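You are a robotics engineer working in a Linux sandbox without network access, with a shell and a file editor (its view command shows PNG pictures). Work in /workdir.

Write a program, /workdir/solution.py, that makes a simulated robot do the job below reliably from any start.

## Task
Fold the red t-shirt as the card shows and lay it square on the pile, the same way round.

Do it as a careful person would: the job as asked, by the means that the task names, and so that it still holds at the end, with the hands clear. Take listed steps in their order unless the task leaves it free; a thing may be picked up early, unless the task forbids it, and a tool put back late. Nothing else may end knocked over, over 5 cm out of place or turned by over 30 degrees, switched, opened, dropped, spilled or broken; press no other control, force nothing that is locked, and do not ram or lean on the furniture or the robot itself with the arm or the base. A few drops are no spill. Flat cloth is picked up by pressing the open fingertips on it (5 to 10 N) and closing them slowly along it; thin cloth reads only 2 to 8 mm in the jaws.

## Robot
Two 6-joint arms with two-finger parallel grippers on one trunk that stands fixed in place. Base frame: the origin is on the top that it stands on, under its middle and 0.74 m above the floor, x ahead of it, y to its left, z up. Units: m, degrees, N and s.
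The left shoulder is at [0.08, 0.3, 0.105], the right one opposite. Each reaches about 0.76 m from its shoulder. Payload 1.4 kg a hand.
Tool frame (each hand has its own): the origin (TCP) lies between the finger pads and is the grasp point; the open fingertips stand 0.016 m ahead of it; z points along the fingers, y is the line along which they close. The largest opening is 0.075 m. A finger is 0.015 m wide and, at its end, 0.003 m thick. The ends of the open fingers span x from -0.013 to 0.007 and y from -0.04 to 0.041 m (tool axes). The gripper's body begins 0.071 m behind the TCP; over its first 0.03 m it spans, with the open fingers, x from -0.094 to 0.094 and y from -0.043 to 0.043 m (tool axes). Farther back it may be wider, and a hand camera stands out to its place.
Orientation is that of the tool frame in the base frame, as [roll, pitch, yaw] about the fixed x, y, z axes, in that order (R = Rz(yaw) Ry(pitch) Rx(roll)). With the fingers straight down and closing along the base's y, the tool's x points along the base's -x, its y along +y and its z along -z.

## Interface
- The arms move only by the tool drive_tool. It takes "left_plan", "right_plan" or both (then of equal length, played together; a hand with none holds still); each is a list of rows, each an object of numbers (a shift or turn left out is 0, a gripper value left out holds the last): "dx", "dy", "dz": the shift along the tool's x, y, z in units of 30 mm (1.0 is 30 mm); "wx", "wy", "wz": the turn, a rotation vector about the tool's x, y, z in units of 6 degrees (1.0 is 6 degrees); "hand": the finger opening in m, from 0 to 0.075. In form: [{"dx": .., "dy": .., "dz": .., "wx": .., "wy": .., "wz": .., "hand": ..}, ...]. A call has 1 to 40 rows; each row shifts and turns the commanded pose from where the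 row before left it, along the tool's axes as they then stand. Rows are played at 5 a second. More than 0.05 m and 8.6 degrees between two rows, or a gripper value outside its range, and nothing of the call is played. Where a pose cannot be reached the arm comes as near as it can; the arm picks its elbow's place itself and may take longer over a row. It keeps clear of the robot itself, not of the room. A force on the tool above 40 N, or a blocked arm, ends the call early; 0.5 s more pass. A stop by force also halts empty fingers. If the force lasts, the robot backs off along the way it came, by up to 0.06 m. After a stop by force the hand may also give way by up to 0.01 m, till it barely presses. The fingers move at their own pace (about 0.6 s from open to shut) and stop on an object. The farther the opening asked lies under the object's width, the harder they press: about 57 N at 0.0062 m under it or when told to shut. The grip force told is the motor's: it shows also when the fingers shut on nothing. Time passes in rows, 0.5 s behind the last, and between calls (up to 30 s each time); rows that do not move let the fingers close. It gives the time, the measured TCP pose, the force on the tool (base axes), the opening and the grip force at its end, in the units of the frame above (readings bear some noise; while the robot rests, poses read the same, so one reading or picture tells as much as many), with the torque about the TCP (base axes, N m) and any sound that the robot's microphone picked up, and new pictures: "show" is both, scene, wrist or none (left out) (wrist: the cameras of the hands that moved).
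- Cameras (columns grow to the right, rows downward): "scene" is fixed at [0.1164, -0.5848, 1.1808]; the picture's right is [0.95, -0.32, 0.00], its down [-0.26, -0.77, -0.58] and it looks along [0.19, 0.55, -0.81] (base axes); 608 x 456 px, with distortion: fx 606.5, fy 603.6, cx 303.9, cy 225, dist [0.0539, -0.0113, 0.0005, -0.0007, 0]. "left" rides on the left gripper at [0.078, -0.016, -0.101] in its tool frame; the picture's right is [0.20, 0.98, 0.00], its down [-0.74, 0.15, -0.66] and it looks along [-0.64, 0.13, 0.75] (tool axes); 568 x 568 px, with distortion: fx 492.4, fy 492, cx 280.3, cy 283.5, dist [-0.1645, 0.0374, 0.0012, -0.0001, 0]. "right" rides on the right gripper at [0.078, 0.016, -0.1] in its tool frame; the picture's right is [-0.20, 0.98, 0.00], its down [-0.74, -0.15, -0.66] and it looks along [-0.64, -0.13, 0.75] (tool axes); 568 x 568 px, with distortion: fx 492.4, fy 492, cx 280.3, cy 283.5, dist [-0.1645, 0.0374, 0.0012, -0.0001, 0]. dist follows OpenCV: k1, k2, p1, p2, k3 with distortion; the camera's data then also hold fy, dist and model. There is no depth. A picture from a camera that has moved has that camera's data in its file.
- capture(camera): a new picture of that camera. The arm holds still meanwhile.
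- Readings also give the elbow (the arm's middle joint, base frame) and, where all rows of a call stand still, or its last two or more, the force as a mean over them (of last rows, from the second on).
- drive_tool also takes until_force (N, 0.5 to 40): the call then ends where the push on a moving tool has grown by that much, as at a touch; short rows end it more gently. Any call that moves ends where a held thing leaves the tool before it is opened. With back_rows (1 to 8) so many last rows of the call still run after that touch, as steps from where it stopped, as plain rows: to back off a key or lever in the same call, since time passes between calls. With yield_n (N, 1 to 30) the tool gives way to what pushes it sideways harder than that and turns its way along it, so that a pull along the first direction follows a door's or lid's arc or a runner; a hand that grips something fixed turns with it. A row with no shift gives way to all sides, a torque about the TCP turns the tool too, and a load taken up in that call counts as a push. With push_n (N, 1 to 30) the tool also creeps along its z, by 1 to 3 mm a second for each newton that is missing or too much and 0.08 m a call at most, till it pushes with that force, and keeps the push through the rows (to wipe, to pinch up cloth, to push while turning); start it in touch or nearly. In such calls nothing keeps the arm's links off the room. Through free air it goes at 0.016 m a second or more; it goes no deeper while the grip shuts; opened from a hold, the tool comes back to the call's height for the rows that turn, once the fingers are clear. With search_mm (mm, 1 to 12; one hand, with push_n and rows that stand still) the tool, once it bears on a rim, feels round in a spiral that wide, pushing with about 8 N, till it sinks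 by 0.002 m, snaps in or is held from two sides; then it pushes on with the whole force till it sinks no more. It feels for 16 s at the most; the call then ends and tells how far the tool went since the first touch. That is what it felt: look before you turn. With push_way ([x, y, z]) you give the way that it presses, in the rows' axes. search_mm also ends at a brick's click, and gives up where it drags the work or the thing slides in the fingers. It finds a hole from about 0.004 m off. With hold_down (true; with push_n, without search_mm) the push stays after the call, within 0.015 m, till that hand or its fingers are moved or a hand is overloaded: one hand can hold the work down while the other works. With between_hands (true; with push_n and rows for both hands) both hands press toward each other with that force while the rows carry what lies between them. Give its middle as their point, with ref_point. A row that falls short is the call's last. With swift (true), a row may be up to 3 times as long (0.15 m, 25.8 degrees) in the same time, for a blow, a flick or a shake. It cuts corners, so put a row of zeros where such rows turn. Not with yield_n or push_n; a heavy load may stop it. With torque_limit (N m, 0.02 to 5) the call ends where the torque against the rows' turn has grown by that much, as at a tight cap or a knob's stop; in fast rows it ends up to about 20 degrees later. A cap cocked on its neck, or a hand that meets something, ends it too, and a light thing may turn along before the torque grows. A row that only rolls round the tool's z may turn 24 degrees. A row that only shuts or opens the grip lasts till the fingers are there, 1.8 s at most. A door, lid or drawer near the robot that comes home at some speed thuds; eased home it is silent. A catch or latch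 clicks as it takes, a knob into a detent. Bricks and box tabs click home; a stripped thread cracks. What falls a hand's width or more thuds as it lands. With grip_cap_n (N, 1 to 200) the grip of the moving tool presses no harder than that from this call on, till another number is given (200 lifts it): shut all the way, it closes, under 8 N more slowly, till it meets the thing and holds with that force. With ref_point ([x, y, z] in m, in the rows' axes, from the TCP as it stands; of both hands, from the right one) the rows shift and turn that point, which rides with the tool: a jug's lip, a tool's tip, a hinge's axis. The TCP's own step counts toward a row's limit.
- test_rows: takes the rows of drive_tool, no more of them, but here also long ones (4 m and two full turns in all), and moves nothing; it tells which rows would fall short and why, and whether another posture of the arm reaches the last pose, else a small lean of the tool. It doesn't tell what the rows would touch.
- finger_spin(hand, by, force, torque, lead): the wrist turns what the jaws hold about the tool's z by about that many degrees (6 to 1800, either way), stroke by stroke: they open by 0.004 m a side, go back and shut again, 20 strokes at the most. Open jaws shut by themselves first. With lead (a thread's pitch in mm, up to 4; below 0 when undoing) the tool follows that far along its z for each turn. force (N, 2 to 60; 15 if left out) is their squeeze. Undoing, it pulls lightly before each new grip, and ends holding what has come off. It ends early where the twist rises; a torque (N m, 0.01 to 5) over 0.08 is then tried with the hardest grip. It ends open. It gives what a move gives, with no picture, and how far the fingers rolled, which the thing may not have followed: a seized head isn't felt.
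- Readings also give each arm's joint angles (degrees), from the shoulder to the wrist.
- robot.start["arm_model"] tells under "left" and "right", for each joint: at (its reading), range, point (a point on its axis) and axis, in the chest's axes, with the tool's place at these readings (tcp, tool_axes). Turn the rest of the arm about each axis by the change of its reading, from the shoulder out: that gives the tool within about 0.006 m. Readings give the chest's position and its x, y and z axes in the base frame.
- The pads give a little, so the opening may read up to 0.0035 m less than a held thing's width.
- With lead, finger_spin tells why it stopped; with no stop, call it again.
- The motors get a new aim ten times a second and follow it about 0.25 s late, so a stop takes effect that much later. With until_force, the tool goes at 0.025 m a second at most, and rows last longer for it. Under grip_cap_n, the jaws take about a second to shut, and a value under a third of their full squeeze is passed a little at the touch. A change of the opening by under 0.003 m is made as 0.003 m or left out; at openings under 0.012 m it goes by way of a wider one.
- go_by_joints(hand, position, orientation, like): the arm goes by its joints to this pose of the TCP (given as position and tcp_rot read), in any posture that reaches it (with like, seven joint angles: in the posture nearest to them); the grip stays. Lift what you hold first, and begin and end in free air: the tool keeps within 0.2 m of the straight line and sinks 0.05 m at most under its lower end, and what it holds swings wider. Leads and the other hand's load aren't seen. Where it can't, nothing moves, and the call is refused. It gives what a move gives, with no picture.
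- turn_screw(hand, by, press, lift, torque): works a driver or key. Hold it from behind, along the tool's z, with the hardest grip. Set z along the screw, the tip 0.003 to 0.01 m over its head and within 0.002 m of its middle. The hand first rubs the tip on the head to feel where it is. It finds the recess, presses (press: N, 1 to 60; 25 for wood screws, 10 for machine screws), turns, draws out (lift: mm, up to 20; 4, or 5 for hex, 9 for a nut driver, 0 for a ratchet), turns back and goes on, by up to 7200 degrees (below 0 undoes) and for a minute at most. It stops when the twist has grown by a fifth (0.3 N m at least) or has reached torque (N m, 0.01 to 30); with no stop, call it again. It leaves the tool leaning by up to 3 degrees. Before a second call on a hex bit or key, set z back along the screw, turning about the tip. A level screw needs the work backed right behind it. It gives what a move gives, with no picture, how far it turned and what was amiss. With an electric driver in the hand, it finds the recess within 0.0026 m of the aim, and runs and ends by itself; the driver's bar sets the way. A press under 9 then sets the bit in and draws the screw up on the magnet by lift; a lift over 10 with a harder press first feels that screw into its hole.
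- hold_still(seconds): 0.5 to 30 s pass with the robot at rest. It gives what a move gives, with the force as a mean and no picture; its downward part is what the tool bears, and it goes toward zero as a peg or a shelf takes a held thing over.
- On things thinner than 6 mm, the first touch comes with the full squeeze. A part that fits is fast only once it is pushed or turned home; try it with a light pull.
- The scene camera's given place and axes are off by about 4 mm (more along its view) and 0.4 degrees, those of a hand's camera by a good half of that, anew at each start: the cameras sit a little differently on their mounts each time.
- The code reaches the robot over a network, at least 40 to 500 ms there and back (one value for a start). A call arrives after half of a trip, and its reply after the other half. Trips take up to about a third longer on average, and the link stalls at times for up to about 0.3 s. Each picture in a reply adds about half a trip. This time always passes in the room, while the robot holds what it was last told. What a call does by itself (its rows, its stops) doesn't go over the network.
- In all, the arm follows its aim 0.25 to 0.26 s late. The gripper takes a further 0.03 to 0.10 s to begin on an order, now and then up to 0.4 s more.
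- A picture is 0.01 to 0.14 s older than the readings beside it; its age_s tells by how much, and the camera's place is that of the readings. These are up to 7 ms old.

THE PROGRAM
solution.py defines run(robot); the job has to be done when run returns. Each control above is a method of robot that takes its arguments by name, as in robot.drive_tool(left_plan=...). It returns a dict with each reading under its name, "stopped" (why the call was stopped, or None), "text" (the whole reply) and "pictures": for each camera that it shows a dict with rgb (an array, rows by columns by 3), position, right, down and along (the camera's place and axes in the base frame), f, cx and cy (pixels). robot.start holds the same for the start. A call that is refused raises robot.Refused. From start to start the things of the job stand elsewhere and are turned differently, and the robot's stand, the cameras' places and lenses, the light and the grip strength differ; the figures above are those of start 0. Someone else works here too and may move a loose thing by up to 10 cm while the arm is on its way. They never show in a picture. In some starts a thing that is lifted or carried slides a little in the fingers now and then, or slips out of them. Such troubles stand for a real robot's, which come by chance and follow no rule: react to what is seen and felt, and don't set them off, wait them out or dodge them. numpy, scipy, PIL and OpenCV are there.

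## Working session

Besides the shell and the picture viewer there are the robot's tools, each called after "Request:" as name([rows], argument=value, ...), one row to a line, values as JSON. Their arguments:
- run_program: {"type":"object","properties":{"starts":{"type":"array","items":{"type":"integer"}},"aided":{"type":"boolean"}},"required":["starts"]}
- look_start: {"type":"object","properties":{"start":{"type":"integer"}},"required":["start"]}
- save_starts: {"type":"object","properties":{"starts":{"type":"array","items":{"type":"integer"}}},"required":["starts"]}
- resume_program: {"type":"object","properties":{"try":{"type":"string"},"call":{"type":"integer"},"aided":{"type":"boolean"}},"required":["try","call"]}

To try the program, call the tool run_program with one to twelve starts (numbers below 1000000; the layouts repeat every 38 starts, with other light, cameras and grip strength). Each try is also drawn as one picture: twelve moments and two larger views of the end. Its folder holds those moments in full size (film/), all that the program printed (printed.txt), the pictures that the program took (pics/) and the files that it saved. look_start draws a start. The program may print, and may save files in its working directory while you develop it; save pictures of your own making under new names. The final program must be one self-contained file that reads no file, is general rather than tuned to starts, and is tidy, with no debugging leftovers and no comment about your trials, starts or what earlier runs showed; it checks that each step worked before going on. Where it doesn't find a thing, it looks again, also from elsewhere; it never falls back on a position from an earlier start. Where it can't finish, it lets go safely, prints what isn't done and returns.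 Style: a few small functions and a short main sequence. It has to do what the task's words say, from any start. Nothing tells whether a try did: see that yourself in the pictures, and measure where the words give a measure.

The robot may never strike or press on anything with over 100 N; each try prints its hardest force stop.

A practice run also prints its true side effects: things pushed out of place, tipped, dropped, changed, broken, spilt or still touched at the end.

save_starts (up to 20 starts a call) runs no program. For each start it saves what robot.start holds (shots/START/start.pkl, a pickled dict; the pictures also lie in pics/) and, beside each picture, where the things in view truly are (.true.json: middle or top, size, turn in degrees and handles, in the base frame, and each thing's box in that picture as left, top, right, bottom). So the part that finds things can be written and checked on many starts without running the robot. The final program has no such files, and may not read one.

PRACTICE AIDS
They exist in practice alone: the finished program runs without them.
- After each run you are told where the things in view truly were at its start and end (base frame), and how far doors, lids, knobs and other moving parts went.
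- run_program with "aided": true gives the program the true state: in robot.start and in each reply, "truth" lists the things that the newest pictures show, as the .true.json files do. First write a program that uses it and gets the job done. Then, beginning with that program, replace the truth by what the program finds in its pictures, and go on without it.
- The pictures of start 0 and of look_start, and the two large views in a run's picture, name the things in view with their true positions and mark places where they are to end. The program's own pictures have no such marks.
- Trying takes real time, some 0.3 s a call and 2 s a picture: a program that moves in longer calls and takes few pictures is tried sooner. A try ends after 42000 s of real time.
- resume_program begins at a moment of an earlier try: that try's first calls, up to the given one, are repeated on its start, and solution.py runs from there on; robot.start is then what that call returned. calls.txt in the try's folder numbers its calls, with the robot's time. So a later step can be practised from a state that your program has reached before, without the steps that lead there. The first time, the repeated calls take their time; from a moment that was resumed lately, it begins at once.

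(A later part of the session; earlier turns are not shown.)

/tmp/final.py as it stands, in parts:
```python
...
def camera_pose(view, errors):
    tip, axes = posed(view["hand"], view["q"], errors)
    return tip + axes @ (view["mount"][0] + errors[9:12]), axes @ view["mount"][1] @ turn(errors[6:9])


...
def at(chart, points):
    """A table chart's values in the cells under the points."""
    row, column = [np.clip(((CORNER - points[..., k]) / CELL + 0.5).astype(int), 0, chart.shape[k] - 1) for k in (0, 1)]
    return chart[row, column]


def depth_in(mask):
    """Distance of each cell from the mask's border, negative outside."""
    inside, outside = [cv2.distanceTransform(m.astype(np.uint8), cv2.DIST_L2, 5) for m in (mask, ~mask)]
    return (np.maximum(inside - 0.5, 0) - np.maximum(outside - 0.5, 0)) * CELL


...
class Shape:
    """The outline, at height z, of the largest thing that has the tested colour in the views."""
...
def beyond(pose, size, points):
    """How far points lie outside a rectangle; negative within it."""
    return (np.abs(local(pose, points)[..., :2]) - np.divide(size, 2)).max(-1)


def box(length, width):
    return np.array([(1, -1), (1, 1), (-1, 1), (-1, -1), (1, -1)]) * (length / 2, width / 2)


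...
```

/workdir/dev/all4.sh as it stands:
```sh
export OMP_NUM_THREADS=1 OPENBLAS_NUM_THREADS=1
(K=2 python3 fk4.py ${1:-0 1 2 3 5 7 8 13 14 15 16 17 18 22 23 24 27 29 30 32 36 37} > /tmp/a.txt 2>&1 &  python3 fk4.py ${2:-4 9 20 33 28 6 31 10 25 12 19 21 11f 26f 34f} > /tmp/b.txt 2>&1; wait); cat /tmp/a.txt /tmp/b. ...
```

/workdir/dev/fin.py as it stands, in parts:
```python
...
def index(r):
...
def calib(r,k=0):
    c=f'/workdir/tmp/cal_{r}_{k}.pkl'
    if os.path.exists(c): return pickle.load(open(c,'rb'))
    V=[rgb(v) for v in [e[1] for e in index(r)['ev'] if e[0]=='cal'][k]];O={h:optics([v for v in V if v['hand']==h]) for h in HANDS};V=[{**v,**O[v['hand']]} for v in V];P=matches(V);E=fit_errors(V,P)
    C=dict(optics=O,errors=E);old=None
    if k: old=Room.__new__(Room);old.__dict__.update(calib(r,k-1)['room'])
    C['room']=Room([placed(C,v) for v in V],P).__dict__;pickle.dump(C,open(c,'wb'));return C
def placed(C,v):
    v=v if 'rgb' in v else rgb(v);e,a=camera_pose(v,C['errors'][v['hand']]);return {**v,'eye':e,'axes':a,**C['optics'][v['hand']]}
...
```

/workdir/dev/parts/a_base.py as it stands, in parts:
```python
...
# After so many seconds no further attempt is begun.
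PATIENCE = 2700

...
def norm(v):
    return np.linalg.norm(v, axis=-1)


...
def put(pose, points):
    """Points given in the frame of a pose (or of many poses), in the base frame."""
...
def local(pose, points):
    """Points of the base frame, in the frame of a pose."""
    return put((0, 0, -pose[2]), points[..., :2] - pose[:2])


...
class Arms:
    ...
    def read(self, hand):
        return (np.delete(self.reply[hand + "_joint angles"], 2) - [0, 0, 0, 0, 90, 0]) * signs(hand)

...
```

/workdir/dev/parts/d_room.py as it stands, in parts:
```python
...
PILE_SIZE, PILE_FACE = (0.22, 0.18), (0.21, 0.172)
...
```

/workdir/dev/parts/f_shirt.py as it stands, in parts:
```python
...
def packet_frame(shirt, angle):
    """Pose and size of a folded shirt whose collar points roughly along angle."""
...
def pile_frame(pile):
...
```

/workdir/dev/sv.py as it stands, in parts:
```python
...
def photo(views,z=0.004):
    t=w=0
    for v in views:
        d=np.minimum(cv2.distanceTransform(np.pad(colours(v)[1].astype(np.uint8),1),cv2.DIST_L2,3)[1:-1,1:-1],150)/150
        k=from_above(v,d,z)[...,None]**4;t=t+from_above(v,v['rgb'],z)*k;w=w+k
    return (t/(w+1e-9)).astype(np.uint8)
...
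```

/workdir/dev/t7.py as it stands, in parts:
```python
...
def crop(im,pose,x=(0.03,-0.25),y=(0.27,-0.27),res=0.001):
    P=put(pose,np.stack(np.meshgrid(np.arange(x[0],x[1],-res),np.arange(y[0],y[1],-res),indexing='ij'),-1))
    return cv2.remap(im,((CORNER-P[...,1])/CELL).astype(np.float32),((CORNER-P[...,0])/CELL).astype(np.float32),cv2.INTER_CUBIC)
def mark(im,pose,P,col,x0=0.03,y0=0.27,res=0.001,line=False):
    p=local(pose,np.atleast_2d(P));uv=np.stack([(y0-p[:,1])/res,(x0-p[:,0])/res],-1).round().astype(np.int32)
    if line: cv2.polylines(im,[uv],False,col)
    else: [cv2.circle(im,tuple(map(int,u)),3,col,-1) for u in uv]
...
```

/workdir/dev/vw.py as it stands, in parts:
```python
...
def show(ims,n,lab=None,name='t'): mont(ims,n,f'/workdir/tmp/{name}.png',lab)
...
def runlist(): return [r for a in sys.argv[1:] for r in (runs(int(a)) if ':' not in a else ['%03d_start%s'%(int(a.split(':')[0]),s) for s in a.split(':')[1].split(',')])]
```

View /workdir/tmp/t.png

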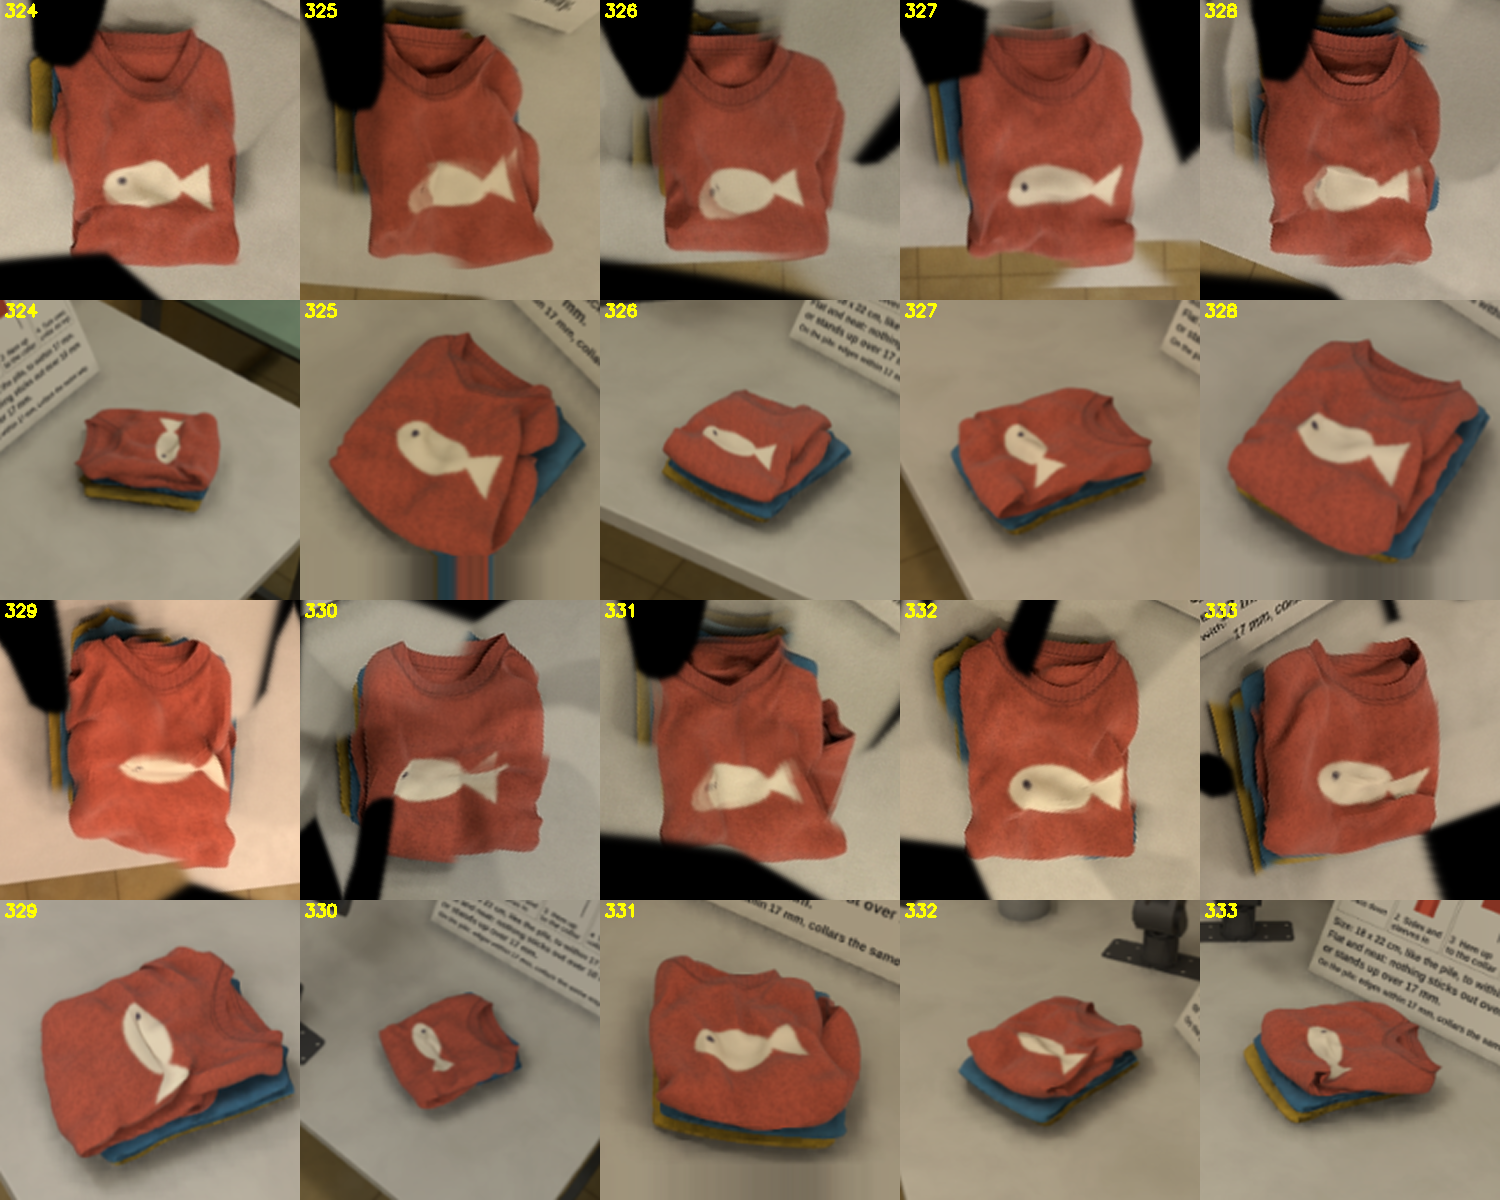

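```bash
cd /workdir/dev; cat > u12.py <<'EOF'
from fin import *
ims=[];lab=[]
for r in runlist():
    C=calib(r);ev=index(r)['ev'];ones=[v for k,V in ev if k=='one' for v in V];eye=lambda v:camera_pose(v,C['errors'][v['hand']])[0]
    home=pile_frame(Shape([placed(C,v) for v in ones[:3]],is_blue,.035,.1))
    j=max(j for j in range(len(ones)-2) if ones[j+2]['n']-ones[j]['n']==2 and all(eye(v)[2]>.27 for v in ones[j:j+3]));V=[placed(C,v) for v in ones[j:j+3]]
    sh=Shape(V,is_red,.054,.1);p,s=packet_frame(sh,home[2]);b=beyond(p,s,sh.rim);w=sh.rim[b.argmax()];seen=at(depth_in(sh.unseen),sh.rim)<-.008
    print(r,(local(p,w)[:2]*1e3).round(),'out where seen',round(1e3*b[seen].max()),'slants',[round(np.degrees(np.arctan2(norm((v['eye']-p)[:2]),v['eye'][2]-.054))) for v in V],'full extent',(np.ptp(local(p,sh.rim),axis=0)[:2]*1e3).round(),'beyond 220x180',round(1e3*beyond(p,PILE_SIZE,sh.rim).max()))
    for v in V:
        im=crop(photo([v],.054,4),p,(.15,-.15),(.15,-.15),.001);mark(im,p,put(p,box(*s)),(0,255,255),.15,.15,.001,line=True);mark(im,p,sh.rim,(255,255,0),.15,.15,.001,line=True);ims.append(im);lab.append(r[-3:])
show(ims,3,lab,'t')
EOF
python3 u12.py 61:326,328
```

```text
061_start326 [120.  72.] out where seen 14 slants [17, 41, 34] full extent [224. 181.] beyond 220x180 10
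061_start328 [123.  47.] out where seen 16 slants [16, 40, 33] full extent [231. 170.] beyond 220x180 13
```

View /workdir/tmp/t.png

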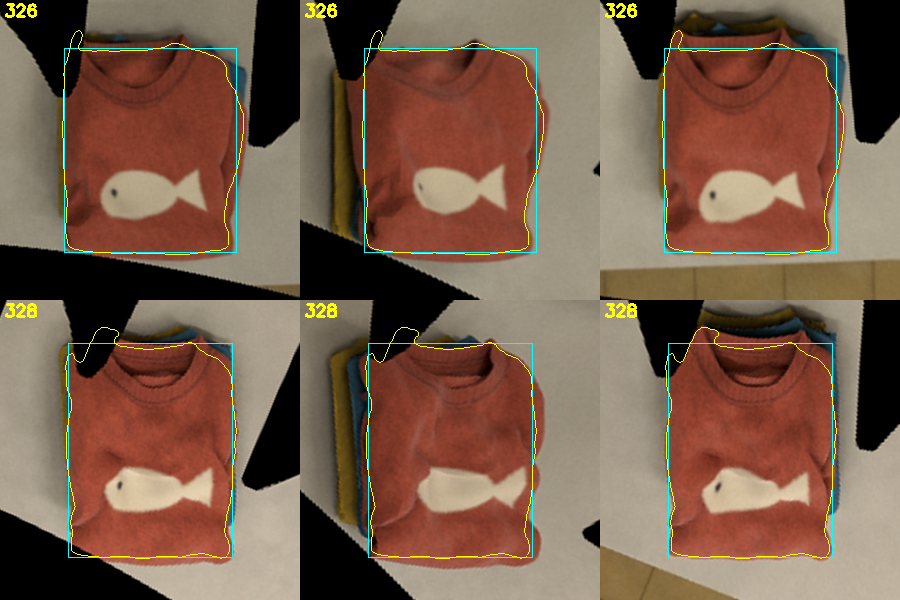

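```bash
cd /workdir/dev; sed -i 's/^PATIENCE = 2700/PATIENCE = 5400/' parts/a_base.py; cat parts/*.py > ../solution.py; timeout 300 bash all4.sh "31" "22"; cd ..; echo; diff runs/061_start324/solution.py solution.py; python3 - <<'EOF'
import ast,re,runpy
s=open('solution.py').read();t=ast.parse(s);print('imports',sorted({(n.module if isinstance(n,ast.ImportFrom) else n.names[0].name) for n in ast.walk(t) if isinstance(n,(ast.Import,ast.ImportFrom))}))
N=[n.name for n in ast.walk(t) if isinstance(n,(ast.FunctionDef,ast.ClassDef))]+[x.id for n in t.body if isinstance(n,ast.Assign) for x in ast.walk(n.targets[0]) if isinstance(x,ast.Name)]
print('unused',[n for n in N if len(re.findall(r'\b%s\b'%n,s))<2],'| leftovers',re.findall(r'\bopen\(|pickle|imwrite|imread|truth|trial|debug|start \d+',s),'| longest line',max(map(len,s.split('\n'))),'|',callable(runpy.run_path('solution.py')['run']))
EOF
```

```text
 31 3T0.15,0 23 11 L0.41 9 8 1 14 0 0T0.14,20 140F p 0 p 0 end 15 4 
 22 8 12 L0.41 4 3 2 14 0 2T0.27,20 103F p 0 p 0 p 0 end 2 -1 

20c20
< PATIENCE = 2700
---
> PATIENCE = 5400
imports ['contextlib', 'cv2', 'dataclasses', 'numpy', 're', 'scipy', 'scipy.spatial', 'scipy.spatial.transform']
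unused [] | leftovers [] | longest line 120 | True
```

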